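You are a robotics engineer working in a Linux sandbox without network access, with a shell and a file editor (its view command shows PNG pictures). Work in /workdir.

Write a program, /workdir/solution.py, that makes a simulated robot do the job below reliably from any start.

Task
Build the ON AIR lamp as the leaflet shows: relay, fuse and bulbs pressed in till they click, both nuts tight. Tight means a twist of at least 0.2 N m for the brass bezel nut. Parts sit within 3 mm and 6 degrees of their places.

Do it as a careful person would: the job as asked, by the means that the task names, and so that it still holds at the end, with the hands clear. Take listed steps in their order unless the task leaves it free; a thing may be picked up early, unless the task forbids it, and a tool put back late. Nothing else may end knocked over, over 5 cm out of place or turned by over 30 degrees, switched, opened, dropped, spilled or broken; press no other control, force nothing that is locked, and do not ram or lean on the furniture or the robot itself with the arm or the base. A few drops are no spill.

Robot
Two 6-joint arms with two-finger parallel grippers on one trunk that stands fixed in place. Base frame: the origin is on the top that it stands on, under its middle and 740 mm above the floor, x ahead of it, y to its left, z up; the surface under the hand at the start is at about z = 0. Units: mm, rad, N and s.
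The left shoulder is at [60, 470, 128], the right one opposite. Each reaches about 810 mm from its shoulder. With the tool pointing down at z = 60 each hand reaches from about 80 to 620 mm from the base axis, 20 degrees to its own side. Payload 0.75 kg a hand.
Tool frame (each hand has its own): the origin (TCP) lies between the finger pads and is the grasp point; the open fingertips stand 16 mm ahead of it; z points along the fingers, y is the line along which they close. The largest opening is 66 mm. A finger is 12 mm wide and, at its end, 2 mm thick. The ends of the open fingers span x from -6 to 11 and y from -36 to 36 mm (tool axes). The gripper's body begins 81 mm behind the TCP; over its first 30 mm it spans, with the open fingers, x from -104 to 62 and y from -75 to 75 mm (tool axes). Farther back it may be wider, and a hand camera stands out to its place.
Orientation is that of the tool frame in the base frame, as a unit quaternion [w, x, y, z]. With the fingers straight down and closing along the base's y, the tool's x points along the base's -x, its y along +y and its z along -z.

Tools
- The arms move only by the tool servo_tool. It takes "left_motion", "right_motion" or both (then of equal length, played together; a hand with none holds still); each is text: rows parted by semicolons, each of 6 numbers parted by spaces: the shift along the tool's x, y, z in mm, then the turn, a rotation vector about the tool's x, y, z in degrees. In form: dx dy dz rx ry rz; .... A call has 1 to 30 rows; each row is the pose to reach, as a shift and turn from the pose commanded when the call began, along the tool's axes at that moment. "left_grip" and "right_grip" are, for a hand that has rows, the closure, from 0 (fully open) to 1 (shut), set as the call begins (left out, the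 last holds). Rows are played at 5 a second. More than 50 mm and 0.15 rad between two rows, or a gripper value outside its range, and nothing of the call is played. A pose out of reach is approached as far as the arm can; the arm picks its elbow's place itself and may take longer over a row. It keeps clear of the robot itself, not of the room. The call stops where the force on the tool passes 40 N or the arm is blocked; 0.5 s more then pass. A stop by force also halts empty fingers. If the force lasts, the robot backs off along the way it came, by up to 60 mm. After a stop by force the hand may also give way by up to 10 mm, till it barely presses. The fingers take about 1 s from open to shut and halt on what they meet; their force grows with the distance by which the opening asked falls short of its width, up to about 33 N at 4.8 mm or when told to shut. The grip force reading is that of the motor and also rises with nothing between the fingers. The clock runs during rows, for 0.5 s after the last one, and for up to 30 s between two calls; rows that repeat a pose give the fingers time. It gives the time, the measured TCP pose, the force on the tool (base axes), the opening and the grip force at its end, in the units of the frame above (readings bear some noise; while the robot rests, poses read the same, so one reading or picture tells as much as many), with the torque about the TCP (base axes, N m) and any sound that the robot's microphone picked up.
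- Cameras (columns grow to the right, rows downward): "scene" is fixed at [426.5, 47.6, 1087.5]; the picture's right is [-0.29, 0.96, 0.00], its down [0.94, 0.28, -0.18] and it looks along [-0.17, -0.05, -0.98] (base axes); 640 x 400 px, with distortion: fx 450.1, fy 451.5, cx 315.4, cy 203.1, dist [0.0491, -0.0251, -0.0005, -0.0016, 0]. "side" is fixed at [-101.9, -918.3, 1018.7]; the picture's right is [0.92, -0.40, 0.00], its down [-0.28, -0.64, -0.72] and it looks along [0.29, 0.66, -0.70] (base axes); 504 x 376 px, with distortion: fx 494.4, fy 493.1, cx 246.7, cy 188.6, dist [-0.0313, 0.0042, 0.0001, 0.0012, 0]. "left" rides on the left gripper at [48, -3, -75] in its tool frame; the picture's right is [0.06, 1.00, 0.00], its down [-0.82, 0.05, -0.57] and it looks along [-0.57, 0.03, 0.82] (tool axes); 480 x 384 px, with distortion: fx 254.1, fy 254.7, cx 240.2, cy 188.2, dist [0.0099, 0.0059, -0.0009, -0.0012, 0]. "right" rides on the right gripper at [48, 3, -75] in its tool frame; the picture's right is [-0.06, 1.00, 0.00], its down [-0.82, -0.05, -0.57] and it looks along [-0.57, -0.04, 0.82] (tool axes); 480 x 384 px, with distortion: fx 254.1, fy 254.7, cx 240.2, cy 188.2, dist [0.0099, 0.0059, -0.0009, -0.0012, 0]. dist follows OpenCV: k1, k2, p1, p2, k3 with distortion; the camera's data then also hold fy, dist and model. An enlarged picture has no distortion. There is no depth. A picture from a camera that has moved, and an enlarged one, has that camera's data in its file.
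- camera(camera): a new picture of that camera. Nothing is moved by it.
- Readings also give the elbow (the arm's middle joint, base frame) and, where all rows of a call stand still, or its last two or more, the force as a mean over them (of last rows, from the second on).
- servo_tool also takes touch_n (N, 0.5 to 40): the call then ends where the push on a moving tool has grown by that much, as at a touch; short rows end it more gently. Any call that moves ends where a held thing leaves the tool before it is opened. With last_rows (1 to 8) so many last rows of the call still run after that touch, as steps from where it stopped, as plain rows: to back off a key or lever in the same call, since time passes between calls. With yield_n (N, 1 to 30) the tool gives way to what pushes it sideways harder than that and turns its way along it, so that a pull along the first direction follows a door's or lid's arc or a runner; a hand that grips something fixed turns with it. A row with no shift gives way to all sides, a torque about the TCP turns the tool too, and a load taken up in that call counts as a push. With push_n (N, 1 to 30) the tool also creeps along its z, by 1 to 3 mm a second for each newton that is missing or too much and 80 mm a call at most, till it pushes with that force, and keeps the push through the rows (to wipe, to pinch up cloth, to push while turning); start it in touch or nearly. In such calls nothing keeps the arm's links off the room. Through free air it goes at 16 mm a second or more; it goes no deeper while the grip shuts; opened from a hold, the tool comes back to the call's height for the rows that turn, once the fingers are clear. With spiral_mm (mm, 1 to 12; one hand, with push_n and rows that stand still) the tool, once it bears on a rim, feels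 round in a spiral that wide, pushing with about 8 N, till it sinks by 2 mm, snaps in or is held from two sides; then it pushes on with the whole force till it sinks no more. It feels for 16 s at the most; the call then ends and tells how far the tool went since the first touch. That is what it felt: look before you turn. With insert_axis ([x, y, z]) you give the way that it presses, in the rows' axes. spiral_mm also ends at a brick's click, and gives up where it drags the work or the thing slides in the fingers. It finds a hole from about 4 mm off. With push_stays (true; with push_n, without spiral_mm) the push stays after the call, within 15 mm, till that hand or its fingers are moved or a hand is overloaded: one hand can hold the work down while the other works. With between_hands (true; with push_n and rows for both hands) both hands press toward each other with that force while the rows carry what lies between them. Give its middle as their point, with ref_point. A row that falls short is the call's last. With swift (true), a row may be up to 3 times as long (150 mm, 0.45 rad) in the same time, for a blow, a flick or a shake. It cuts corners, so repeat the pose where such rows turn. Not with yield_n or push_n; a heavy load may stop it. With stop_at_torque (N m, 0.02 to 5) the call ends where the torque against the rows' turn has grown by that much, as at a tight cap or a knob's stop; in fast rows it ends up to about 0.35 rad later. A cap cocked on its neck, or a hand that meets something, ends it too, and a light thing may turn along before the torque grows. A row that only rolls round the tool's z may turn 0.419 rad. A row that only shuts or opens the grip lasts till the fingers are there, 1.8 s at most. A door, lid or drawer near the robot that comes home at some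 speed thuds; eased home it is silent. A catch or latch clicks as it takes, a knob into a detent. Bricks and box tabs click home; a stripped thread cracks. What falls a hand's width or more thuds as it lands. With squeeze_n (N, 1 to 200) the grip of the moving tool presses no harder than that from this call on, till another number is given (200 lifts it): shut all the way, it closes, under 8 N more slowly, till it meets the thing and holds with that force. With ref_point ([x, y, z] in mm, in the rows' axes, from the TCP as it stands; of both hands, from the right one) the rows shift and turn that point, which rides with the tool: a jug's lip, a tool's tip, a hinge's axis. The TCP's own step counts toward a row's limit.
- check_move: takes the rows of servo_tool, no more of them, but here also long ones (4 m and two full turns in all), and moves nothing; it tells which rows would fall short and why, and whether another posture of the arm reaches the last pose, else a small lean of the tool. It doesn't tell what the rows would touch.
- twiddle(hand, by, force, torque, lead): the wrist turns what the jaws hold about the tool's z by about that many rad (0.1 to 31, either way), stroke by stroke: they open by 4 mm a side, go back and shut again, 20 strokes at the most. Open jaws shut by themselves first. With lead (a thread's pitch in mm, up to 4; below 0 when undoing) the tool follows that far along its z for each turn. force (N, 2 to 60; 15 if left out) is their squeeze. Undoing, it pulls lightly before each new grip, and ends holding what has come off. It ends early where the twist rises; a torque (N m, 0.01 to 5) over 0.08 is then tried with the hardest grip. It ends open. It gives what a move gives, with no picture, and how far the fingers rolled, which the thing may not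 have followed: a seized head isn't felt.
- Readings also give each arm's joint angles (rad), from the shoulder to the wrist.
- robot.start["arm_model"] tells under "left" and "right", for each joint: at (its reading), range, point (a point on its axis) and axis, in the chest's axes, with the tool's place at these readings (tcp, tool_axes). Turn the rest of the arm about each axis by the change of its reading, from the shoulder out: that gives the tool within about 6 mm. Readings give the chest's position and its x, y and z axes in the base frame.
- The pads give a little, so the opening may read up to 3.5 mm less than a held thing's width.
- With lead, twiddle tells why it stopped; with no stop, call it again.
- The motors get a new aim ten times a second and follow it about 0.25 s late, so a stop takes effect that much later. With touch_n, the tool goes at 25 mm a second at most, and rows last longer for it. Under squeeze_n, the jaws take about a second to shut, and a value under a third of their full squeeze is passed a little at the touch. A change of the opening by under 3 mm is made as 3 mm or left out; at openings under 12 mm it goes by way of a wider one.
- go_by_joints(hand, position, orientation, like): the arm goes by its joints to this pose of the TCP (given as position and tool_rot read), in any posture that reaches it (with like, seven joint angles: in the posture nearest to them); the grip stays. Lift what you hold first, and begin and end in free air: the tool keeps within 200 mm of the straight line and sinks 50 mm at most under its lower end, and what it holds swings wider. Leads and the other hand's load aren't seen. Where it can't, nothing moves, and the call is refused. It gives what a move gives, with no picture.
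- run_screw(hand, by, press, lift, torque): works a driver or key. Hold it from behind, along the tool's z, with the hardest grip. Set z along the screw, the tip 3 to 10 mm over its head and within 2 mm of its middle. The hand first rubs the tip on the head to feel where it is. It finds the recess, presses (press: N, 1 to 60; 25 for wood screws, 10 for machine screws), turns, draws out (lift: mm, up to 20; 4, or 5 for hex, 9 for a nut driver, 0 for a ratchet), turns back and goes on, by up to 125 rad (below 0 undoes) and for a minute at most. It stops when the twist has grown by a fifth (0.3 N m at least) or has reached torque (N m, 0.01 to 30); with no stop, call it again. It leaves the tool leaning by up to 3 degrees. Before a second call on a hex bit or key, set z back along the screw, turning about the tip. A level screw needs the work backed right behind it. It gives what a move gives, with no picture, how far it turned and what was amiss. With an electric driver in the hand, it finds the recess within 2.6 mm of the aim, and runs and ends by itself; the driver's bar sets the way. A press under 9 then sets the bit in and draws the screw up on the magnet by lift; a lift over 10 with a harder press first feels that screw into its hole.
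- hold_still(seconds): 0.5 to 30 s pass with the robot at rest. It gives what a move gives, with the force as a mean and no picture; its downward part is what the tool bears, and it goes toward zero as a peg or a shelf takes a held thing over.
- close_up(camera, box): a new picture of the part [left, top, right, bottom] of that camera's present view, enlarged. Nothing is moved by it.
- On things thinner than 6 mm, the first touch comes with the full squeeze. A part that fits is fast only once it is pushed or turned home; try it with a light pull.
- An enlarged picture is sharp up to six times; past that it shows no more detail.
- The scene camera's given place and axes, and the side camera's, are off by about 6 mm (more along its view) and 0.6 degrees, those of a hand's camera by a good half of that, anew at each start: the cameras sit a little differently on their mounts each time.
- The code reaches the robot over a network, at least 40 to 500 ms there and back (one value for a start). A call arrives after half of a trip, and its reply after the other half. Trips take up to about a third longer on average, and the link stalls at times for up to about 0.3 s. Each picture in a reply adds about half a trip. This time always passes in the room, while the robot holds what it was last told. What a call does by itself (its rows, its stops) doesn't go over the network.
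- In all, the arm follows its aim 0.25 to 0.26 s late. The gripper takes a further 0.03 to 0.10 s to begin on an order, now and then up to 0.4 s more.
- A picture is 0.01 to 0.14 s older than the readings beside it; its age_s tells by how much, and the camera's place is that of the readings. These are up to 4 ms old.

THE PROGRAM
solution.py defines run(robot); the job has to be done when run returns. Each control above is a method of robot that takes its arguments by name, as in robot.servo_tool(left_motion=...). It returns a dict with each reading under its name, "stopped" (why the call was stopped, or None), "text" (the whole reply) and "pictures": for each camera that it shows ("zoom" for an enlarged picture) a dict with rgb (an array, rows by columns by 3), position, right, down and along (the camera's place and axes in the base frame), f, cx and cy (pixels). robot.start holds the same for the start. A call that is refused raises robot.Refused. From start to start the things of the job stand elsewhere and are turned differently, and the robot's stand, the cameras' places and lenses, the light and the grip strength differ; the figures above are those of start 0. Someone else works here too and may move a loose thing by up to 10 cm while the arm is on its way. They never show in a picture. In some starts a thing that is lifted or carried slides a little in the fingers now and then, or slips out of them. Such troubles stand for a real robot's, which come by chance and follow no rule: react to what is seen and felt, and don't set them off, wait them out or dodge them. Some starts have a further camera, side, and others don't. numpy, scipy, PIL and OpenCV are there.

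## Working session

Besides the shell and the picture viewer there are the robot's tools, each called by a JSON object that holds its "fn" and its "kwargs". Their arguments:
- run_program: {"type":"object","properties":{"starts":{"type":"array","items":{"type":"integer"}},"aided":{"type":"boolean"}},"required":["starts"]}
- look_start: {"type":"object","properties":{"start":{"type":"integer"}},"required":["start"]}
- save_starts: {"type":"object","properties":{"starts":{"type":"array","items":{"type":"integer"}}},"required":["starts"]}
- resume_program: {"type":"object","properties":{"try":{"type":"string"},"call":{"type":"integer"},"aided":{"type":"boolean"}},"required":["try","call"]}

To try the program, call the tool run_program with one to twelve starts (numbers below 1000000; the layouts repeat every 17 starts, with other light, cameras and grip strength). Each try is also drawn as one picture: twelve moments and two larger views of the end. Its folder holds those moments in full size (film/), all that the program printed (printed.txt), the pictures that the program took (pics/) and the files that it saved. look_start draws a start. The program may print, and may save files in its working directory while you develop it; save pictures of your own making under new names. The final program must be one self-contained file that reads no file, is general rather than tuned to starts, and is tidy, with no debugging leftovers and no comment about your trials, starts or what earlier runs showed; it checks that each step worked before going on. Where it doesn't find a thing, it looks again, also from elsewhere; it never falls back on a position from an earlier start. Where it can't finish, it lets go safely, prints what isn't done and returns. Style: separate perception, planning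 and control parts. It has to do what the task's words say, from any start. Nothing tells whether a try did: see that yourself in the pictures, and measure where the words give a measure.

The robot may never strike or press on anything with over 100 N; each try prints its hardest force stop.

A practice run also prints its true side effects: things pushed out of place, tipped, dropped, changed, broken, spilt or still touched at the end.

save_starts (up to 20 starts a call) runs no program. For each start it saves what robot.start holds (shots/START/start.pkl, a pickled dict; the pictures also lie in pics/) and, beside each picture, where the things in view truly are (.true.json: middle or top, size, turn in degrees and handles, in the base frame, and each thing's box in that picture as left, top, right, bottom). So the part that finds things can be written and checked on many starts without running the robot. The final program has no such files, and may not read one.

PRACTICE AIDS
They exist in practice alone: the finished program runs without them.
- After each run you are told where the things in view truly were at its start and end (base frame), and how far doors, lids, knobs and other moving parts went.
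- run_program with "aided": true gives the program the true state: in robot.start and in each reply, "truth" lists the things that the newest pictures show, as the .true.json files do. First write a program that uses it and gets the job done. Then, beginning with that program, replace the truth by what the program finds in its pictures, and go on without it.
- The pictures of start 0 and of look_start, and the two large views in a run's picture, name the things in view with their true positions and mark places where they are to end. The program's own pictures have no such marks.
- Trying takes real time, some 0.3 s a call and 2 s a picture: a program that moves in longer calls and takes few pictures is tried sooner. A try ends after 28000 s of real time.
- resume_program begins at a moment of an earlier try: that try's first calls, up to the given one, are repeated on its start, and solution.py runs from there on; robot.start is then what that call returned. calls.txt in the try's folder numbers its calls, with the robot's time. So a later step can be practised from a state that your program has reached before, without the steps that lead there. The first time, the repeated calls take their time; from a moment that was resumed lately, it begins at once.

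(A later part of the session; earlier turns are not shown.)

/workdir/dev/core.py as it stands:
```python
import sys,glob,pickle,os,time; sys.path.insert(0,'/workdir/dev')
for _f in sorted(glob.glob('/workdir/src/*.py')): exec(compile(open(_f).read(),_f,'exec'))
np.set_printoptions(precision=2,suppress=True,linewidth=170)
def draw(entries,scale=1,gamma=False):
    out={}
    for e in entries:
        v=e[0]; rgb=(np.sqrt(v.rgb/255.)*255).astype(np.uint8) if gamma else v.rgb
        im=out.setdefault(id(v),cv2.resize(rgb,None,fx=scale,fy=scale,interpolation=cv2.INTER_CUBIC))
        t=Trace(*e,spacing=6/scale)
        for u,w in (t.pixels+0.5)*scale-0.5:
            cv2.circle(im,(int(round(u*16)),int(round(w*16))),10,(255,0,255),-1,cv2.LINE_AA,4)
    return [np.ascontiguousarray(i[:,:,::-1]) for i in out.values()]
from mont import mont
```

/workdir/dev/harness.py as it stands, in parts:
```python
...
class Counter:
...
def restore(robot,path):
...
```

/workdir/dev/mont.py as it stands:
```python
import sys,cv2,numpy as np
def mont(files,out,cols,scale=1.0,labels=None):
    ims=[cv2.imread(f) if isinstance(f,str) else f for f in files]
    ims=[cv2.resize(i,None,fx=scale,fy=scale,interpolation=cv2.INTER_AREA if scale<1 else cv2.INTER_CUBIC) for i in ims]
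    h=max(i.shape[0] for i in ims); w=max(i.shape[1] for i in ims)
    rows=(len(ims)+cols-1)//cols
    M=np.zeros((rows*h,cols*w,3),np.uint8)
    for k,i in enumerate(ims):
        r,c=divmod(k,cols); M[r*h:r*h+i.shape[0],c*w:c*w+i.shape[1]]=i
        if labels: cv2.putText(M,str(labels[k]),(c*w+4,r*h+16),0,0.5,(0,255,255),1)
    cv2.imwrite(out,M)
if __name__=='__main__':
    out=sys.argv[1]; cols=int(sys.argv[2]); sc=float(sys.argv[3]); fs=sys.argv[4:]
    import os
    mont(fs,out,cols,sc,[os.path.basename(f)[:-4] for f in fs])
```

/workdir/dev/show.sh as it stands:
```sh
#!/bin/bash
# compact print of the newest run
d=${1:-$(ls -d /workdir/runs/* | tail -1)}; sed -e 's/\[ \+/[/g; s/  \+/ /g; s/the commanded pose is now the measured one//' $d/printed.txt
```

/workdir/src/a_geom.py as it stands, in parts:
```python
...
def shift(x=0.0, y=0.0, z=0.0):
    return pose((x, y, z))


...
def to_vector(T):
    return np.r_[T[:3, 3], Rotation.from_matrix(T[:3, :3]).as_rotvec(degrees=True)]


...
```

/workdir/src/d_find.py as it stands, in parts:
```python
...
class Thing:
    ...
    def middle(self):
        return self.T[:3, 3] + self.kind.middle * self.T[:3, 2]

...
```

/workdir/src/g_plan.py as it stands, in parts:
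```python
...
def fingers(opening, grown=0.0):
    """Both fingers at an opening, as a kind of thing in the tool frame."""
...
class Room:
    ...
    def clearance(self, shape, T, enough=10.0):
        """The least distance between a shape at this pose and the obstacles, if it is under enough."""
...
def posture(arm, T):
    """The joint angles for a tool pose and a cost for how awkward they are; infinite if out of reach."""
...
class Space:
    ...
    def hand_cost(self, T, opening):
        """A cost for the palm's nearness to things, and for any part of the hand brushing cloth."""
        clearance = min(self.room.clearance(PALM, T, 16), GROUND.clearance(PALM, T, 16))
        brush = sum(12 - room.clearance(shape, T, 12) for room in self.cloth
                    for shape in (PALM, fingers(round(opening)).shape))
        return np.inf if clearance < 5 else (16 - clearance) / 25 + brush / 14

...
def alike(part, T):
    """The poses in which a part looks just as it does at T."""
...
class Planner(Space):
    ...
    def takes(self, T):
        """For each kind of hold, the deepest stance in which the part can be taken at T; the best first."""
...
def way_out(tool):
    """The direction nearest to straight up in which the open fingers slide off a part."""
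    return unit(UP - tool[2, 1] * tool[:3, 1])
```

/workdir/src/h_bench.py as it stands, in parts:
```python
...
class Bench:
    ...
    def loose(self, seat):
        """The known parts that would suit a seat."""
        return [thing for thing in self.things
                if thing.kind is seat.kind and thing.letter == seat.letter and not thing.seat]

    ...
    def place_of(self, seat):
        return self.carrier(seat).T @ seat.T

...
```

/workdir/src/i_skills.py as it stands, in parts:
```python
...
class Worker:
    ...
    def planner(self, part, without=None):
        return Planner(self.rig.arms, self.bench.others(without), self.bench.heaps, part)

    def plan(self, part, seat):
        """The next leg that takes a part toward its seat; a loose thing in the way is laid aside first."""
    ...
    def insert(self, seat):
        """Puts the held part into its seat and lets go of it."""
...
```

View /tmp/m.png

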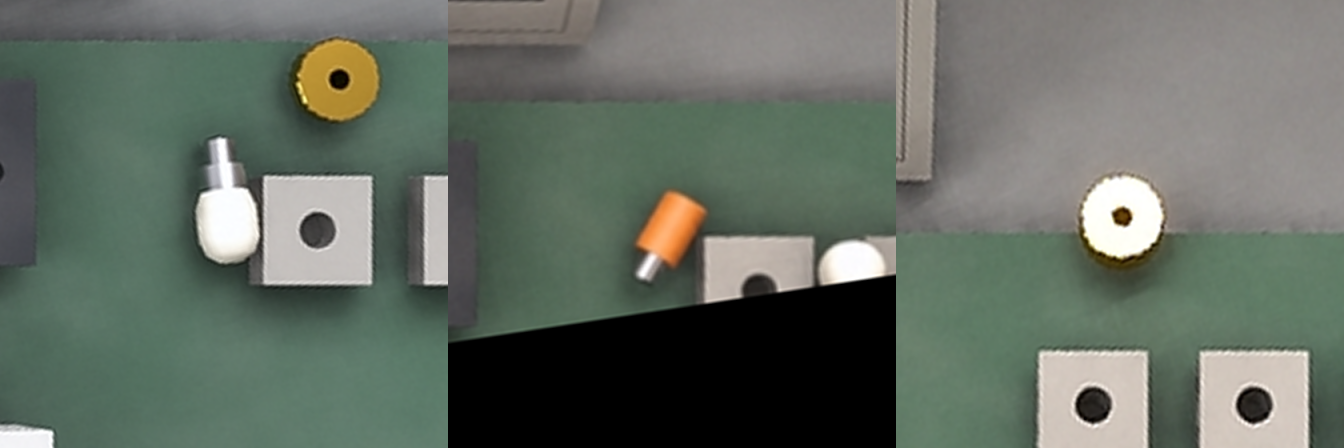

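```bash
cd /workdir; cat > /tmp/why.py <<'E'
import sys; sys.path.insert(0,'/workdir/dev')
from harness import *
import collections
class R: start=None; Refused=Exception
def why(path,kind,verbose=False):
    job=restore(R,path); b=job.bench; w=job.worker
    seat=next(s for st in job.open_seats for s in st)
    part=b.loose(seat)[0]
    print(path,seat,to_vector(part.T).round(1),part.middle.round(1),part.T[:3,2].round(2))
    P=w.planner(part)
    t=time.time(); takes=P.takes(part.T); print('takes',len(takes),round(time.time()-t,1),[(x.manner,round(x.cost,1),round(x.hold.cost,1),x.gap) for x in takes[:5]])
    C=collections.Counter()
    for arm in P.arms:
        for depths in HOLDS[part.kind]:
            for hold in depths:
                for T in alike(part,part.T):
                    tool=T@hold.G
                    tilt, slope = np.degrees([np.arccos(np.clip(-tool[2, 2], -1, 1)), np.arcsin(min(abs(tool[2, 1]), 1))])
                    if not(tilt<68 and slope<33): continue
                    key=(arm.name,hold.lean)
                    if GROUND.clearance(fingers(round(hold.width)).shape, tool, 2)<=0.7: C[key+('ground',)]+=1; continue
                    if posture(arm,tool)[0] is None: C[key+('reach',)]+=1; continue
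                    cl=max(min(P.room.clearance(fingers(round(hold.width+2*g)).shape, shift(*lift * way_out(tool)) @ tool, 3) for lift in (0, 8))-min(0.3*g,1.5) for g in (7,4,2.5,1.5))
                    if cl<=0: C[key+('fingers',)]+=1; C[key+('best',)]=max(C.get(key+('best',),-99),round(cl,1)); continue
                    if P.hand_cost(tool,hold.width+8)==np.inf: C[key+('palm',)]+=1; continue
                    if posture(arm,shift(z=26)@tool)[0] is None: C[key+('reach26',)]+=1; continue
                    C[key+('ok',)]+=1
    by=collections.defaultdict(dict)
    for k,v in C.items(): by[k[:2]][k[2]]=v
    for k,v in by.items():
        if set(v)-{'ground','reach'}: print('  ',k,v)
    t=time.time(); print('plan',P.plan(b.place_of(seat)),round(time.time()-t,1))
    return job,part,seat,P
if __name__=='__main__':
    why('032_start0/ck0394.pkl',BULB); why('032_start8/ck0141.pkl',FUSE); why('032_start5/ck0927.pkl',NUT)
E
python /tmp/why.py; bash dev/show.sh runs/032_start5 | grep -A70 -m1 "SEAT nut" | grep -vE "stroke|centred|on stud" | cut -c1-200 | head -60
```

```text
032_start0/ck0394.pkl bulb [ 213.  -231.5   16.2  117.1    3.5 -131.8] [ 186.8 -233.4   19.3] [-0.99 -0.07  0.12]
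takes 0 0.9 []
   ('right', 20) {'ground': 175, 'fingers': 31, 'best': np.float64(-4.9), 'reach': 4}
   ('right', 35) {'ground': 180, 'fingers': 29, 'best': np.float64(-4.9), 'reach': 6}
   ('right', 45) {'ground': 181, 'fingers': 31, 'best': np.float64(-4.9), 'reach': 8}
   ('right', 55) {'ground': 182, 'fingers': 33, 'best': np.float64(-4.8), 'reach': 10}
   ('right', 65) {'ground': 173, 'fingers': 50, 'best': np.float64(-0.6), 'reach': 7}
   ('right', 90) {'ground': 160, 'fingers': 68, 'best': np.float64(-0.1), 'reach': 9, 'palm': 2, 'ok': 1}
   ('right', 115) {'ground': 193, 'fingers': 42, 'best': np.float64(-4.1), 'reach': 5}
plan None 0.9
032_start8/ck0141.pkl fuse [ 189.4 -224.1   15.7   23.5   84.   -25.8] [ 205.5 -234.1   17. ] [ 0.85 -0.53  0.06]
takes 0 0.5 []
   ('right', 35) {'ground': 125, 'fingers': 4, 'best': np.float64(-1.2), 'reach': 6}
   ('right', 45) {'ground': 123, 'fingers': 12, 'best': np.float64(-1.3)}
   ('right', 55) {'ground': 121, 'fingers': 16, 'best': np.float64(-1.1), 'reach': 3}
   ('right', 65) {'ground': 133, 'fingers': 27, 'best': np.float64(-0.9)}
   ('right', 90) {'ground': 189, 'fingers': 49, 'best': np.float64(-1.2), 'reach': 2}
   ('right', 115) {'ground': 218, 'fingers': 22, 'best': np.float64(-1.1)}
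plan None 0.5
032_start5/ck0927.pkl nut [ 248.7 -270.2   -0.3   -0.7   -0.9    0.2] [ 248.6 -270.1    8.2] [-0.01  0.01  1.  ]
takes 0 0.1 []
plan None 0.1
ck 700 SEAT nut [0. 158.] t=1243
Setback: the nut cannot be taken where it lies.
ck 702 frame bezel 0.99 [-0.3 -0.13 2.2 -0.73 0.2 -0.24]
 survey: nu[,249,-270] nu[,158,-412]
SEAT nut [0. 158.] t=1252
 plan nut: right lean 50A w25.2 gap 7 G[-4.5 0. 19. ] cost 0.0+1.4+0.8 
 #86 examine nut score 0.93 moved [-1.9 0.8 3.3] [-4.6 -0. 0.1] cal 0.4/0.10(0.99,137)
 plan nut: right lean 50A w25.2 gap 7 G[-4.5 0. 19. ] cost 0.0+1.4+0.8 
 #87 hover nut score 0.90 moved [0. 0.2 0.1] [0.4 0.1 0.1] cal 0.4/0.11(0.96,205)
 grasp off [0.84 0.26 0.35] closed 23.1 25.2
Setback: the nut has slipped out of the fingers.
ck 736 frame bezel 0.99 [-0.3 -0.13 2.18 -0.72 0.21 -0.24]
 survey: nu[,249,-270] nu[,158,-410]
SEAT nut [0. -158.] t=1300
 plan nut: right lean 20A w25.2 gap 7 G[-0.9 0. 20. ] cost 0.0+1.3+0.0 
 #88 examine nut score 0.92 moved [0.6 -0.3 -2.7] [-2.3 0.4 0.2] cal 0.3/0.09(0.97,133)
 plan nut: right lean 20A w25.2 gap 7 G[-0.9 0. 20. ] cost 0.0+1.3+0.0 
 #89 hover nut score 0.91 moved [0.1 0.1 0.1] [0. 0. 0.] cal 0.3/0.11(0.95,265)
 grasp off [-0.03 0.07 -0.41] closed 24.3 25.2
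 #90 in hand nut score 0.99 moved [-0.5 0. -0.2] [0. 0.3 0. ] cal 0.4/0.06(0.94,170)
 #91 in hand nut score 0.97 moved [-0.2 0. 0.1] [0. 0.2 0. ] cal 0.5/0.10(1.00,41)
 seat [0.02 -0.48] 1.0 56
 lined up 0.47 7 sunk 4.81 [0.39 -0.2 ] [-2.3 -3.2 1.2]
 #92 in hand nut score 0.99 moved [0.2 0.1 0.1] [0. -0.2 0. ] 
 inserted [-0.19 0.51 6.2 ] 0.22 [4.6 9.4 -0.1]
 seat [0.25 -0.3 ] 0.97 127
 #93 inspect nut score 0.93 moved [0.1 -0. 6. ] [0.4 -0. 0. ] cal 0.4/0.12(0.98,216)
 height 6.01 
 [1491 servo_tool] stopped in row 22 (right hand): the torque grew by the amount asked;  
 resume True [0.01 -0.02 0.08]
 not tight [0. 0.16 -0.01] [0.15 -0.01]
 [1505 servo_tool] stopped in row 2 (right hand): the torque grew by the amount asked;  
 resume True [-0.02 0.01 0. ]
 tight [0. 0.48] [0.41]
 seat [-0.01 0.23] 0.96 245
 #103 inspect nut score 0.92 moved [-0. 0. 0.3] [-0.2 -0.8 0. ] cal 0.2/0.08(0.97,116)
 height 0.4 
ck 878 SEAT nut [0. 158.] t=1516
Setback: the nut cannot be taken where it lies.
ck 881 frame bezel 0.99 [-0.33 0.49 2.53 -0.64 0.33 -0.21]
 survey: nu[,249,-270]
SEAT nut [0. 158.] t=1529
Setback: the nut cannot be taken where it lies.
ck 894 frame bezel 0.99 [-0.34 0.49 2.59 -0.64 0.32 -0.22]
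 survey: nu[,249,-270]
SEAT nut [0. 158.] t=1534
```

```bash
cd /workdir; for s in 12 16; do echo == $s; bash dev/show.sh runs/032_start$s | grep -B3 -A62 -m1 "SEAT bezel" | cut -c1-170 ; done
```

```text
== 12
 seat [0.33 0.06] 0.93 367
 #80 inspect lens R score 0.94 moved [0.3 0.1 0.5] [-0.5 0.6 -0.6] cal 0.4/0.07(0.98,260)
 height 0.91 
ck 683 SEAT bezel [0. 0.] t=1228
 plan bezel: left lean 25B w58 gap 7 G[0.3 0. 20.8] cost 0.2+1.0+0.0 
 #81 examine bezel score 0.95 moved [-1. 0.1 2.4] [0.3 0.2 0.1] cal 0.1/0.02(1.00,27)
 plan bezel: left lean 25B w58 gap 7 G[0.3 0. 20.8] cost 0.2+1.0+0.0 
 #82 hover bezel score 0.93 moved [0.1 -0.1 0.1] [0. -0.4 0.1] cal 0.3/0.05(0.99,141)
 grasp off [0.24 -0.09 0.1 ] closed 57.4 58
 #83 in hand bezel score 0.96 moved [-1.1 0. -1. ] [0.2 -0.1 0.1] cal 0.3/0.08(0.91,33)
 #84 in hand bezel score 0.92 moved [-0. 0. -0.1] [0.1 0. -0. ] cal 0.1/0.04(0.91,54)
 seat [0. 0.] 0.0 0
 lined up 0.38 5 sunk 4.61 [-0.27 -0.04] [-1.4 4.6 0.7]
 [1290 servo_tool] the left tool went since the first touch: [-1.6, 1.6, -0.7] 
 resume True [0. 0.41 0.17]
 #85 in hand bezel score 0.48 moved [-0.2 0.1 -0.2] [-0.3 0.5 -0.4] 
 inserted [1.04 -1.23 11.47] 0.16 [-5.2 12.5 3.6]
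 #86 in hand bezel score 0.46 moved [0.1 0. -0. ] [-0. -0.2 -0. ] cal 0.1/0.10(0.96,54)
 seat [0. 0.] 0.0 0
 lined up 0.5 3 sunk 0.82 [0.43 0.28] [-0.1 4.1 7.1]
 [1310 servo_tool] the left tool went since the first touch: [2.3, -1.4, -11.0] | stopped in row 3 (left hand): it sank and bears again, or is held from two sides;  
 resume True [-0.22 0.17 0. ]
 #87 in hand bezel score 0.39 moved [1.8 0.5 2.4] [-1.1 0.6 0.5] 
 inserted [2.34 -1.64 11.24] 0.88 [2.9 -1.6 11.2]
 #88 in hand bezel score 0.41 moved [-0.2 -0.2 0.1] [-0.2 -0.2 -0.1] cal 0.6/0.09(1.00,30)
 seat [0. 0.] 0.0 0
 lined up 0.55 6 sunk 1.48 [0.37 -0.77] [-3.1 6.1 3.6]
 [1347 servo_tool] the left tool went since the first touch: [-1.2, 1.1, -1.7] 
 resume True [-0.11 0.08 0.23]
 #89 in hand bezel score 0.44 moved [-0.4 0.3 -0.2] [-0.4 0.2 -0.4] 
 inserted [0.86 -2.06 10.01] 0.47 [-4.4 11.6 4.7]
Setback: the bezel does not go into its seat.
ck 762 frame grid 0.79 [0.74 -0.51 3.77 -0.3 0.39 0.01]
 frame bezel 0.99 [0.88 -0.12 -3.67 0.28 0.53 -1.12]
 survey: be[205,,-2] nu[,104,-374] nu[,248,-244]
SEAT bezel [0. 0.] t=1373
 plan bezel: left lean 12B w58 gap 7 G[-1. 0. 18.7] cost 0.6+1.0+0.1 
 #90 examine bezel score 0.91 moved [0.1 0.4 -0.4] [-0.4 0. -0.2] cal 0.0/0.00(0.00,0)
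 plan bezel: left lean 12B w58 gap 7 G[-1. 0. 18.7] cost 0.6+1.0+0.1 
 #91 hover bezel score 0.95 moved [0.2 -0.1 -0. ] [-0. -0.2 0.1] cal 0.3/0.08(0.99,144)
 grasp off [0.53 0.12 0.49] closed 57.4 58
 #92 in hand bezel score 0.73 moved [-1.1 0.1 -2.8] [-0.1 0. 0. ] cal 0.2/0.07(0.98,45)
 #93 in hand bezel score 0.93 moved [-0. 0. -0.] [0.1 0. -0. ] cal 0.1/0.10(0.98,58)
 seat [0. 0.] 0.0 0
 lined up 0.57 9 sunk 3.39 [0.46 -0.65] [-0.8 1.2 1.5]
 [1441 servo_tool] the left tool went since the first touch: [0.1, 1.7, -1.0] 
 resume True [-0.14 -0.4 0.11]
 #94 in hand bezel score 0.55 moved [-0.8 -0.1 0.3] [-0.4 1.1 -0.4] 
 inserted [0.92 -1.2 10.96] 0.69 [-5.7 13.5 2.7]
 #95 in hand bezel score 0.54 moved [0. -0. 0.] [-0.1 0.3 0.1] cal 0.1/0.07(0.95,57)
 seat [0. 0.] 0.0 0
 lined up 0.33 3 sunk 5.28 [0.05 -0.16] [-2.6 5.7 -2. ]
 [1474 servo_tool] the left tool went since the first touch: [-1.7, 0.5, -0.7] 
 resume True [-0.04 0.76 0.17]
 #96 in hand bezel score 0.60 moved [-0.1 -0.1 -0.4] [-0.3 0.1 -0.2] 
 inserted [-0.44 -1.82 10.72] 0.71 [-5.5 11.7 3.5]
 #97 in hand bezel score 0.73 moved [0.9 0.2 -1.4] [0.4 2. 0.5] cal 0.3/0.14(0.98,55)
 seat [0. 0.] 0.0 0
 lined up 0.5 7 sunk 5.23 [0.01 -0.21] [-2. 4.5 -0.2]
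 [1511 servo_tool] the left tool went since the first touch: [-1.0, -0.1, -1.9] 
 resume True [-0.05 0.23 0.11]
 #98 in hand bezel score 0.54 moved [-0.4 0. -0.5] [-0.5 0.3 -0.9] 
 inserted [-0.25 -1.38 10.78] 0.66 [-4.2 10.5 3.5]
Setback: the bezel does not go into its seat.
ck 854 frame grid 0.8 [1.23 -1.17 3.61 -0.37 0.36 -0.12]
 frame bezel 0.66 [73.98 -9.62 -1.79 8.14 4.61 179.5 ]
== 16
 seat [-0.41 0.19] 0.84 267
 #86 inspect lens R score 0.93 moved [0.4 -0.5 -0.4] [0.1 -0.5 0.3] cal 0.3/0.06(0.97,190)
 height -0.17 
ck 691 SEAT bezel [0. 0.] t=1424
 plan bezel: right lean 25B w58 gap 7 G[7.5 -0. 17.4] cost 0.1+1.0+0.0 
 #87 examine bezel score 0.95 moved [-0.7 0.3 1.7] [0.4 0.5 0.1] cal 0.3/0.04(0.89,19)
 plan bezel: right lean 25B w58 gap 7 G[7.5 -0. 17.4] cost 0.1+1.0+0.0 
 #88 hover bezel score 0.97 moved [0.1 -0. -0.1] [0. -0.1 -0. ] cal 0.3/0.05(0.98,178)
 grasp off [-0.12 0.33 -0.44] closed 57.8 58
 #89 in hand bezel score 0.93 moved [-0.9 0. -1.2] [0.2 0.1 -0.2] cal 0.0/0.05(0.93,46)
 #90 in hand bezel score 0.91 moved [0. -0. -0.1] [0. 0. -0.] cal 0.2/0.07(0.98,82)
 seat [-0. 0.] 0.0 0
 lined up 0.54 4 sunk 6.12 [-0.29 -0.61] [-1.2 -3.8 -0.3]
 [1502 servo_tool] the right tool went since the first touch: [0.0, -0.8, -1.0] 
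 resume True [-0.16 0.11 -0.07]
 #91 in hand bezel score 0.94 moved [-0. 0. -0.6] [0.2 -0.3 0.1] 
 inserted [1.01 0.81 11.84] 1.36 [-2.8 -6.7 7.2]
 #92 in hand bezel score 0.91 moved [0. 0. -0.] [-0. -0. 0.] cal 0.5/0.09(0.75,76)
 seat [-0. 0.] 0.0 0
 lined up 0.44 8 sunk 4.43 [0.02 -0.43] [1.3 0.1 2.3]
 [1544 servo_tool] the right tool went since the first touch: [-1.1, -2.1, -1.5] 
 resume True [0.04 0.04 0.16]
 #93 in hand bezel score 0.97 moved [-0.2 0. -0.6] [-0.2 -1.3 -0.1] 
 inserted [0.09 0.9 11.76] 2.2 [-6.6 -13.6 10.8]
 #94 in hand bezel score 0.96 moved [0. -0. -0.] [-0. -0.2 0. ] cal 0.2/0.05(0.93,89)
 seat [-0. 0.] 0.0 0
 lined up 0.28 5 sunk 5.19 [0.32 -0.41] [-0.1 -0.7 1.5]
 [1583 servo_tool] the right tool went since the first touch: [0.1, -1.3, -1.6] 
 resume True [-0.3 0.15 0. ]
 #95 in hand bezel score 0.97 moved [-0.2 0. -0.7] [-0. -1.5 -0. ] 
 inserted [1.03 0.83 11.53] 2.39 [-5.7 -10.6 6.6]
Setback: the bezel does not go into its seat.
ck 774 frame grid 0.77 [0.35 -0.67 1.17 0.04 0.31 0.06]
 frame bezel 0.67 [-0.75 0.65 -4.7 -2.08 0.01 -0.11]
 survey: be[201,,,1] nu[,121,-312] nu[,,27,-227]
SEAT bezel [0. 0.] t=1610
 plan bezel: right lean 12B w58 gap 7 G[6.8 -0. 17.1] cost 0.3+1.0+0.0 
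 #96 examine bezel score 0.97 moved [1. -0.6 -5.6] [-1.2 -0.2 0.3] cal 0.2/0.03(1.00,21)
 plan bezel: right lean 12B w58 gap 7 G[6.8 -0. 17.1] cost 0.3+1.0+0.0 
 #97 hover bezel score 0.94 moved [-0.1 -0. 0.1] [-0.1 0.1 -0. ] cal 0.1/0.06(0.98,180)
 grasp off [0.12 0.37 0.49] closed 57.8 58
 #98 in hand bezel score 0.98 moved [-0.2 0. -0.6] [0.2 0.1 0. ] cal 0.1/0.06(0.95,76)
 #99 in hand bezel score 0.97 moved [0. -0. -0.] [0. 0. -0.] cal 0.2/0.03(0.95,131)
 seat [-0. 0.] 0.0 0
 lined up 0.42 9 sunk 4.96 [0.4 0.13] [-1.3 -0.2 0.6]
 [1689 servo_tool] the right tool went since the first touch: [-1.8, -1.2, -1.2] 
 resume True [-0.15 0.45 0.19]
 #100 in hand bezel score 0.97 moved [-0. 0. -0.7] [-0.1 -1.1 -0.1] 
 inserted [-0.05 1.3 11.74] 1.93 [-6. -9.3 9.5]
 #101 in hand bezel score 0.98 moved [-0. -0. -0.1] [-0.1 0. 0. ] cal 0.2/0.06(0.93,135)
 seat [-0. 0.] 0.0 0
 lined up 0.33 10 sunk 5.79 [-0.2 0.03] [-2.1 -3.7 0. ]
 [1733 servo_tool] the right tool went since the first touch: [-1.6, -0.3, -1.0] 
 resume True [-0.11 0.21 0.39]
 #102 in hand bezel score 0.96 moved [0. 0. -0.8] [-0.3 -0.8 -0.1] 
 inserted [-0.15 1.27 11.99] 1.47 [-5.8 -8.7 7.2]
 #103 in hand bezel score 0.96 moved [0. -0. -0.] [-0.1 -0. 0. ] cal 0.2/0.04(0.96,136)
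 seat [-0. 0.] 0.0 0
 lined up 0.33 5 sunk 5.02 [0.11 -0.34] [-1.8 -4.4 0.4]
 [1771 servo_tool] the right tool went since the first touch: [-0.3, -1.1, -1.0] 
 resume True [-0.06 0.05 -0.07]
 #104 in hand bezel score 0.97 moved [-0. -0. -0.5] [0.1 -1.1 -0.2] 
 inserted [1.13 0.71 11.64] 2.0 [-4.2 -10.1 7.5]
Setback: the bezel does not go into its seat.
ck 870 frame grid 0.78 [0.55 -0.91 1.23 0.02 0.3 0.07]
 frame bezel 0.68 [-0.82 0.31 -4.06 -1.78 0.28 -0.28]
```

```bash
cd /workdir; for s in 12 16; do ls runs/032_start$s/film | tr '\n' ' '; ls runs/032_start$s/pics/*.png | sed 's/.*\///' | awk -F_ '$1>=683 && $1<=780' | tr '\n' ' '; echo; done
```

```text
00_0s.png 01_55s.png 02_116s.png 03_192s.png 04_307s.png 05_486s.png 06_762s.png 07_940s.png 08_1160s.png 09_1373s.png 10_1543s.png 11_1564s.png 685_right.png 688_right.png 695_right.png 702_right.png 706_left.png 710_left.png 714_left.png 721_left.png 724_left.png 730_left.png 737_left.png 740_left.png 743_left.png 746_left.png 756_left.png 759_left.png 774_left.png 778_left.png 
00_0s.png 01_65s.png 02_130s.png 03_261s.png 04_408s.png 05_638s.png 06_844s.png 07_1045s.png 08_1294s.png 09_1696s.png 10_1977s.png 11_2014s.png 683_right.png 687_right.png 690_right.png 697_right.png 701_right.png 707_right.png 713_right.png 718_left.png 722_left.png 725_left.png 731_left.png 734_left.png 742_left.png 748_left.png 754_right.png 757_right.png 760_right.png 768_right.png 771_right.png 
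```

```bash
cd /workdir; python dev/mont.py /tmp/m.png 3 1 runs/032_start12/pics/{702_right,706_left,721_left,730_left,743_left,756_left}.png runs/032_start16/pics/{713_right,718_left,757_right}.png; grep -nE "^ *(69[0-9]|70[0-9]|71[0-9]|72[0-9]|73[0-9]) " runs/032_start12/calls.txt | head -3 | cut -c1-200; head -5 runs/032_start12/calls.txt | cut -c1-200
```

```text
690:690 1245.8 s servo_tool
691:691 1246.9 s hold_still
692:692 1247.0 s camera
1 0.8 s go_by_joints
2 1.6 s go_by_joints
3 7.2 s servo_tool
4 12.4 s servo_tool
5 12.5 s camera
```

View /tmp/m.png

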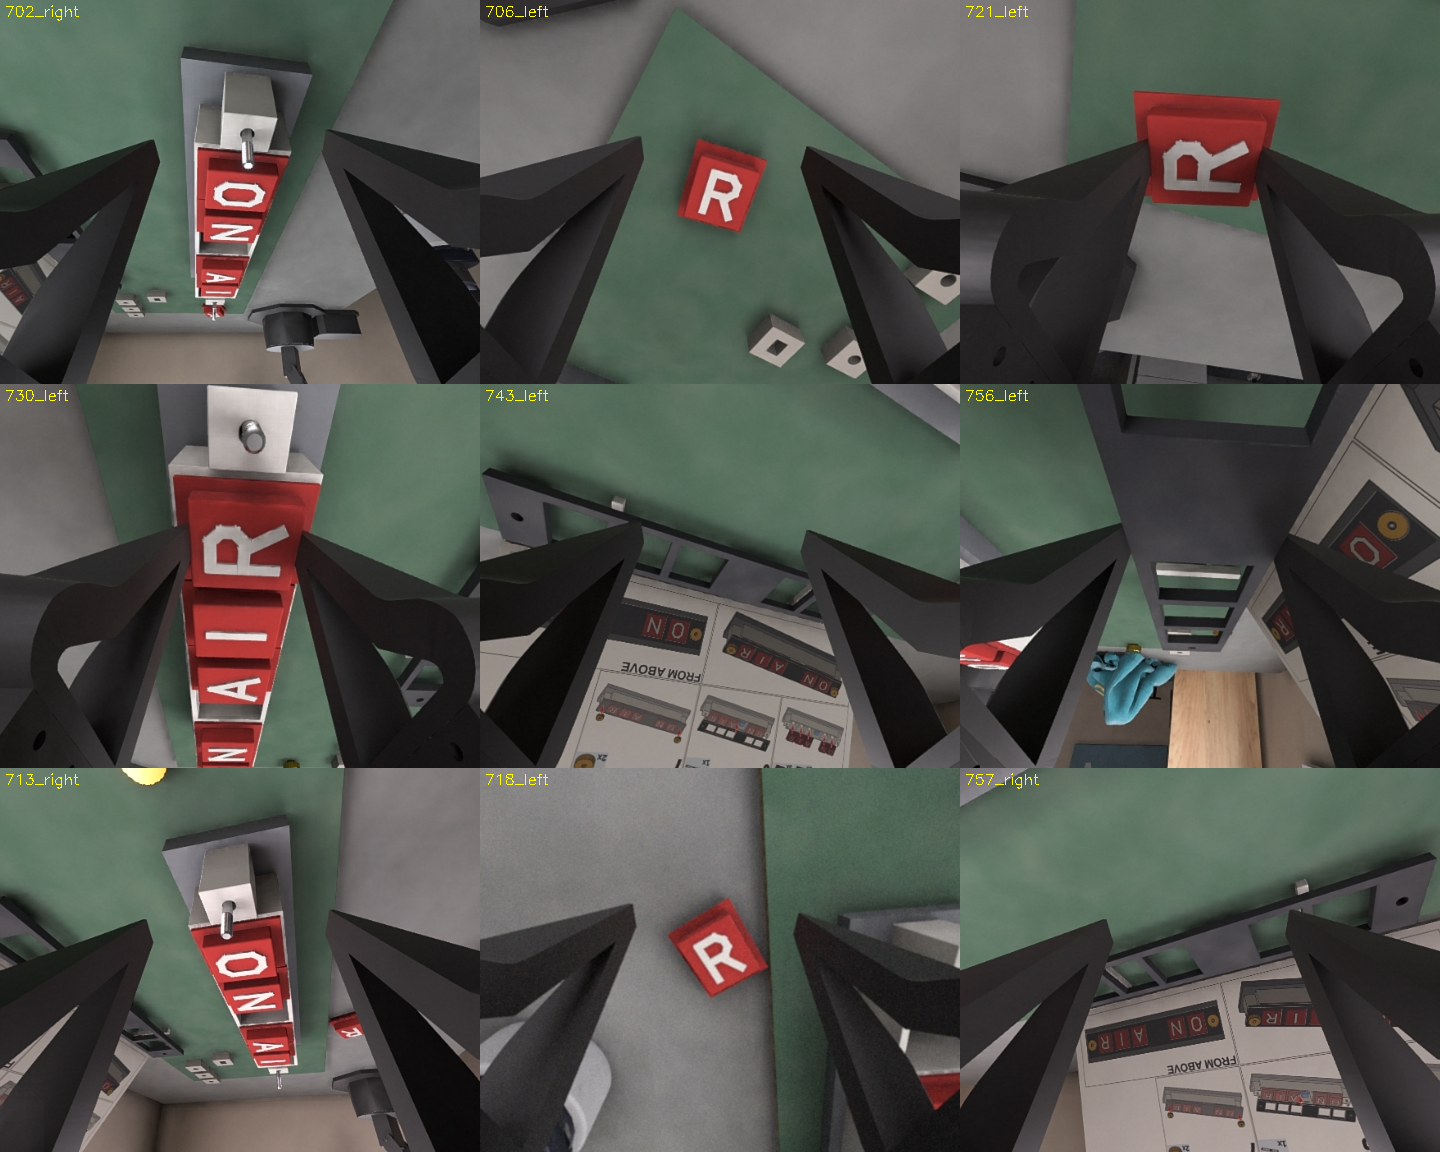

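```bash
cd /workdir; for s in 12 16; do ls runs/032_start$s/pics/*.png | sed 's/.*\///' | awk -F_ '$1>=757 && $1<=860' | tr '\n' ' '; echo; done; python dev/mont.py /tmp/m.png 3 1 runs/032_start12/pics/{759_left,774_left,778_left}.png $(ls runs/032_start16/pics/*.png | awk -F'[/_]' '$5>=768 && $5<=830' | head -6)
```

```text
759_left.png 774_left.png 778_left.png 788_left.png 792_left.png 808_left.png 821_scene.png 822_zoom.png 823_zoom.png 824_zoom.png 825_zoom.png 826_zoom.png 827_zoom.png 830_left.png 833_left.png 836_left.png 844_left.png 847_left.png 
757_right.png 760_right.png 768_right.png 771_right.png 784_right.png 788_right.png 806_right.png 810_right.png 824_right.png 836_scene.png 837_zoom.png 838_zoom.png 839_zoom.png 840_zoom.png 841_zoom.png 842_zoom.png 843_zoom.png 846_right.png 849_right.png 852_right.png 859_right.png 
```

View /tmp/m.png

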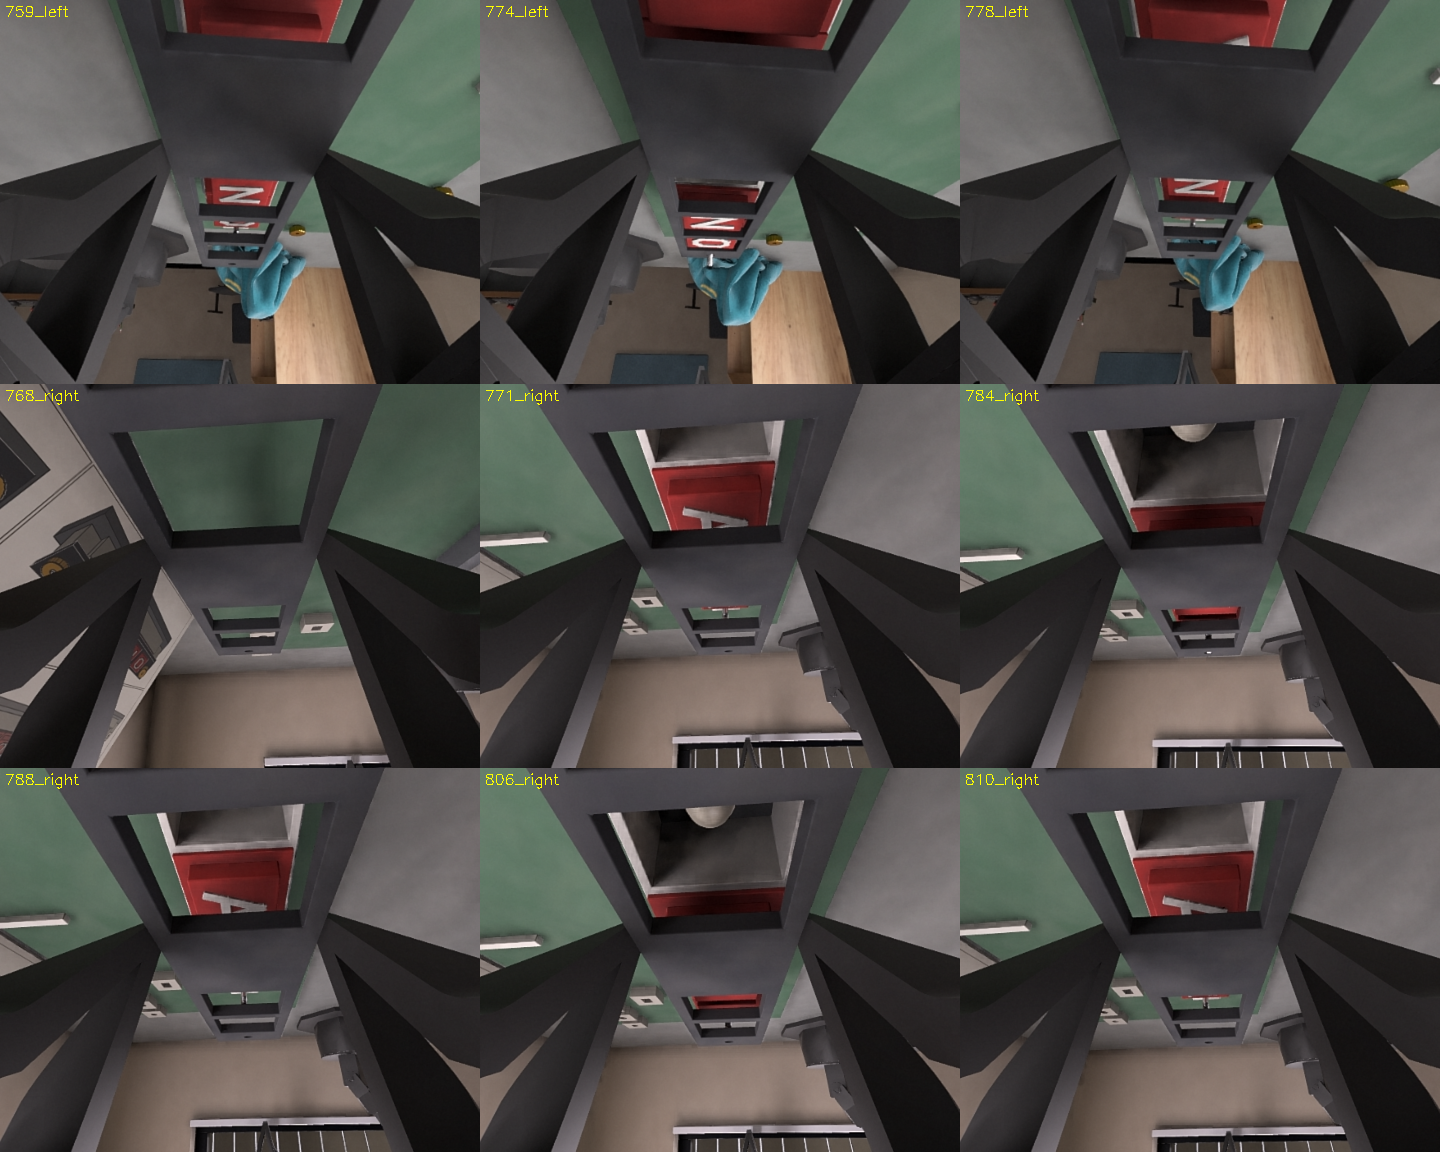

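```bash
cd /workdir; python - <<'E'
import cv2,glob,sys
sys.path.insert(0,'dev')
from mont import mont
ims=[]
for r in ('032_start12','032_start16','032_start15'):
    f=sorted(glob.glob(f'runs/{r}/pics/*_scene.png'),key=lambda f:int(f.split('/')[-1].split('_')[0]))
    for g in (f[1],f[-1]):
        ims.append(cv2.imread(g)[40:330,110:530])
mont(ims,'/tmp/m.png',2,1.6)
E
for s in 12 16; do bash dev/show.sh runs/032_start$s | grep -E "SEAT|survey|frame |LAMP|Setback" | cut -c1-200 | head -32; done
```

```text
 frame base 0.98 [-0.03 0.04 0.82 -0.07 -0.62 -0.01]
 frame grid 1.0 [0.06 0.1 0.29 0.16 -0.18 0.06]
 frame bezel 0.99 [0.71 -0.05 -1.74 0.03 -0.04 0.01]
 survey: gr[110,,,0] be[204,,,0] N[,-83,-248] O[,-46,-376] A[-41,237] I[129,344] R[,,3,326] re[219,199] fu[,,50,-237] nu[,104,-374] nu[,248,-244] bu[,233,-379] bu[200,452] bu[,197,-397] bu[187,311] bu
 cal 8.4/2.63(0.98,569) cal 6.6/0.83(0.95,594) cal 0.8/0.32(0.94,729) cal 0.5/0.37(0.98,631) cal 1.1/0.22(0.95,225) cal 0.5/0.32(0.92,307) cal 0.7/0.24(0.99,166) cal 0.5/0.09(0.95,341) cal 12.0/4.46(0
Setback: the arm was stopped: stopped in row 5 (left hand): the force on the tool passed its limit at 42 N (the readings are from after the stop); .
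ck 112 frame base 0.98 [0.03 0.02 0.63 -0.04 -0.56 -0.01]
 frame grid 1.0 [0.05 -0.02 -0.06 0. -0.01 -0. ]
 frame bezel 0.99 [0.31 -0.03 -0.71 -0.17 -0. -0.07]
 survey: gr[110,,,0] be[204,,,0] N[,-83,-248] O[,-46,-376] A[-41,237] I[129,344] R[,,3,326] re[-125,,211] fu[,,50,-237] nu[,104,-374] nu[,248,-244] bu[200,452] bu[187,311] bu[,230,-381] bu[,196,-399] 
SEAT relay [12. 24.] t=252
ck 170 SEAT fuse [-14. 24.] t=341
ck 218 SEAT bulb [0. -24.] t=422
ck 254 SEAT bulb [0. 72.] t=492
ck 286 SEAT bulb [0. -72.] t=550
ck 334 SEAT bulb [0. 120.] t=634
Setback: the arm was stopped: stopped in row 4 (left hand): the force on the tool passed its limit at 46 N (the readings are from after the stop); .
ck 389 frame base 0.86 [2.81 -36.63 0.59 -0.1 -0.61 -0.44]
 LAMP MOVED [2.81 -36.63 0. 0. 0. -0.43]
 frame grid 1.0 [0.06 -0.47 -0.02 0.1 -0.03 0.04]
 frame bezel 0.99 [0.08 -0.53 -0.15 -0.26 -0.01 -0.09]
 survey: gr[110,,,0] be[204,,-1] N[,-83,-248] O[,-46,-376] A[-41,237] I[129,344] R[,,3,326] nu[,104,-374] nu[,248,-244] bu[,4,83] bu[,196,-399]
SEAT bulb [0. 120.] t=737
Setback: the arm was stopped: stopped in row 4 (left hand): the force on the tool passed its limit at 45 N (the readings are from after the stop); .
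ck 407 frame base 0.85 [2.65 -35.52 0.79 0.01 -0.6 -0.63]
 LAMP MOVED [2.79 -35.51 0. 0. 0. -0.63]
 frame grid 1.0 [0.05 -0.5 -0.02 0.02 -0.02 0.01]
 frame bezel 0.99 [0.05 -0.48 -0.08 -0.03 0.01 -0.01]
 survey: gr[110,,-1] be[204,,-1] N[,-83,-248] O[,-46,-376] A[-41,237] I[129,344] R[,,3,326] nu[,104,-374] nu[,248,-244] bu[,8,47] bu[,196,-399]
SEAT bulb [0. -120.] t=762
ck 451 SEAT bulb [0. 120.] t=834
ck 454 SEAT grid [0. 0.] t=838
 frame base 0.95 [-0.39 0.36 2.48 0.36 -0.63 0.08]
 frame grid 1.0 [-0.08 0.15 0.8 0.07 -0.27 0.03]
 frame bezel 0.99 [0.49 -0.16 -1.39 -0.24 -0.04 -0.1 ]
 survey: gr[110,,,0] be[203,,,0] A[-91,231] R[-109,,155] O[,,20,-366] N[,-59,-354] I[209,408] re[129,265] fu[,275,-344] nu[,121,-312] nu[,,27,-227] bu[,65,385] bu[,139,-415] bu[157,221] bu[,83,254] bu
 cal 13.9/2.70(0.93,546) cal 6.4/1.63(0.89,579) cal 1.8/0.19(0.95,749) cal 1.4/0.16(0.94,209) cal 0.9/0.45(0.93,323) cal 0.5/0.21(0.98,165) cal 0.4/0.09(0.96,336) cal 7.7/3.82(0.96,566) cal 9.4/0.86(0
ck 133 SEAT fuse [-14. 24.] t=291
ck 173 SEAT bulb [0. -24.] t=383
ck 219 SEAT bulb [0. 72.] t=476
ck 260 SEAT bulb [0. -72.] t=562
ck 321 SEAT bulb [0. 120.] t=689
Setback: the arm was stopped: stopped in row 24 (left hand): the force on the tool passed its limit at 40 N (the readings are from after the stop); .
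ck 348 frame base 0.89 [4.1 -4.38 2.39 0.37 -0.69 -1.74]
 LAMP MOVED [4.1 -4.38 0. 0. 0. -1.74]
 frame grid 1.0 [0.02 0.01 0.11 0.02 -0.06 0.01]
 frame bezel 1.0 [0.16 -0.1 -0.35 -0.09 -0.09 -0.03]
 survey: gr[110,,,0] be[204,,,0] A[-91,231] R[-109,,155] O[,,20,-366] N[,-59,-354] I[209,408] nu[,121,-312] nu[,,27,-227] bu[,64,385] bu[,139,-415]
SEAT bulb [0. 120.] t=758
ck 422 SEAT bulb [0. -120.] t=888
ck 466 SEAT grid [0. 0.] t=984
ck 515 SEAT lens A [0. -24.] t=1077
ck 556 SEAT lens N [0. 72.] t=1152
ck 590 SEAT lens I [0. -72.] t=1220
ck 623 SEAT lens O [0. 120.] t=1286
ck 657 SEAT lens R [0. -120.] t=1354
ck 691 SEAT bezel [0. 0.] t=1424
Setback: the bezel does not go into its seat.
ck 774 frame grid 0.77 [0.35 -0.67 1.17 0.04 0.31 0.06]
 frame bezel 0.67 [-0.75 0.65 -4.7 -2.08 0.01 -0.11]
 survey: be[201,,,1] nu[,121,-312] nu[,,27,-227]
SEAT bezel [0. 0.] t=1610
Setback: the bezel does not go into its seat.
ck 870 frame grid 0.78 [0.55 -0.91 1.23 0.02 0.3 0.07]
```

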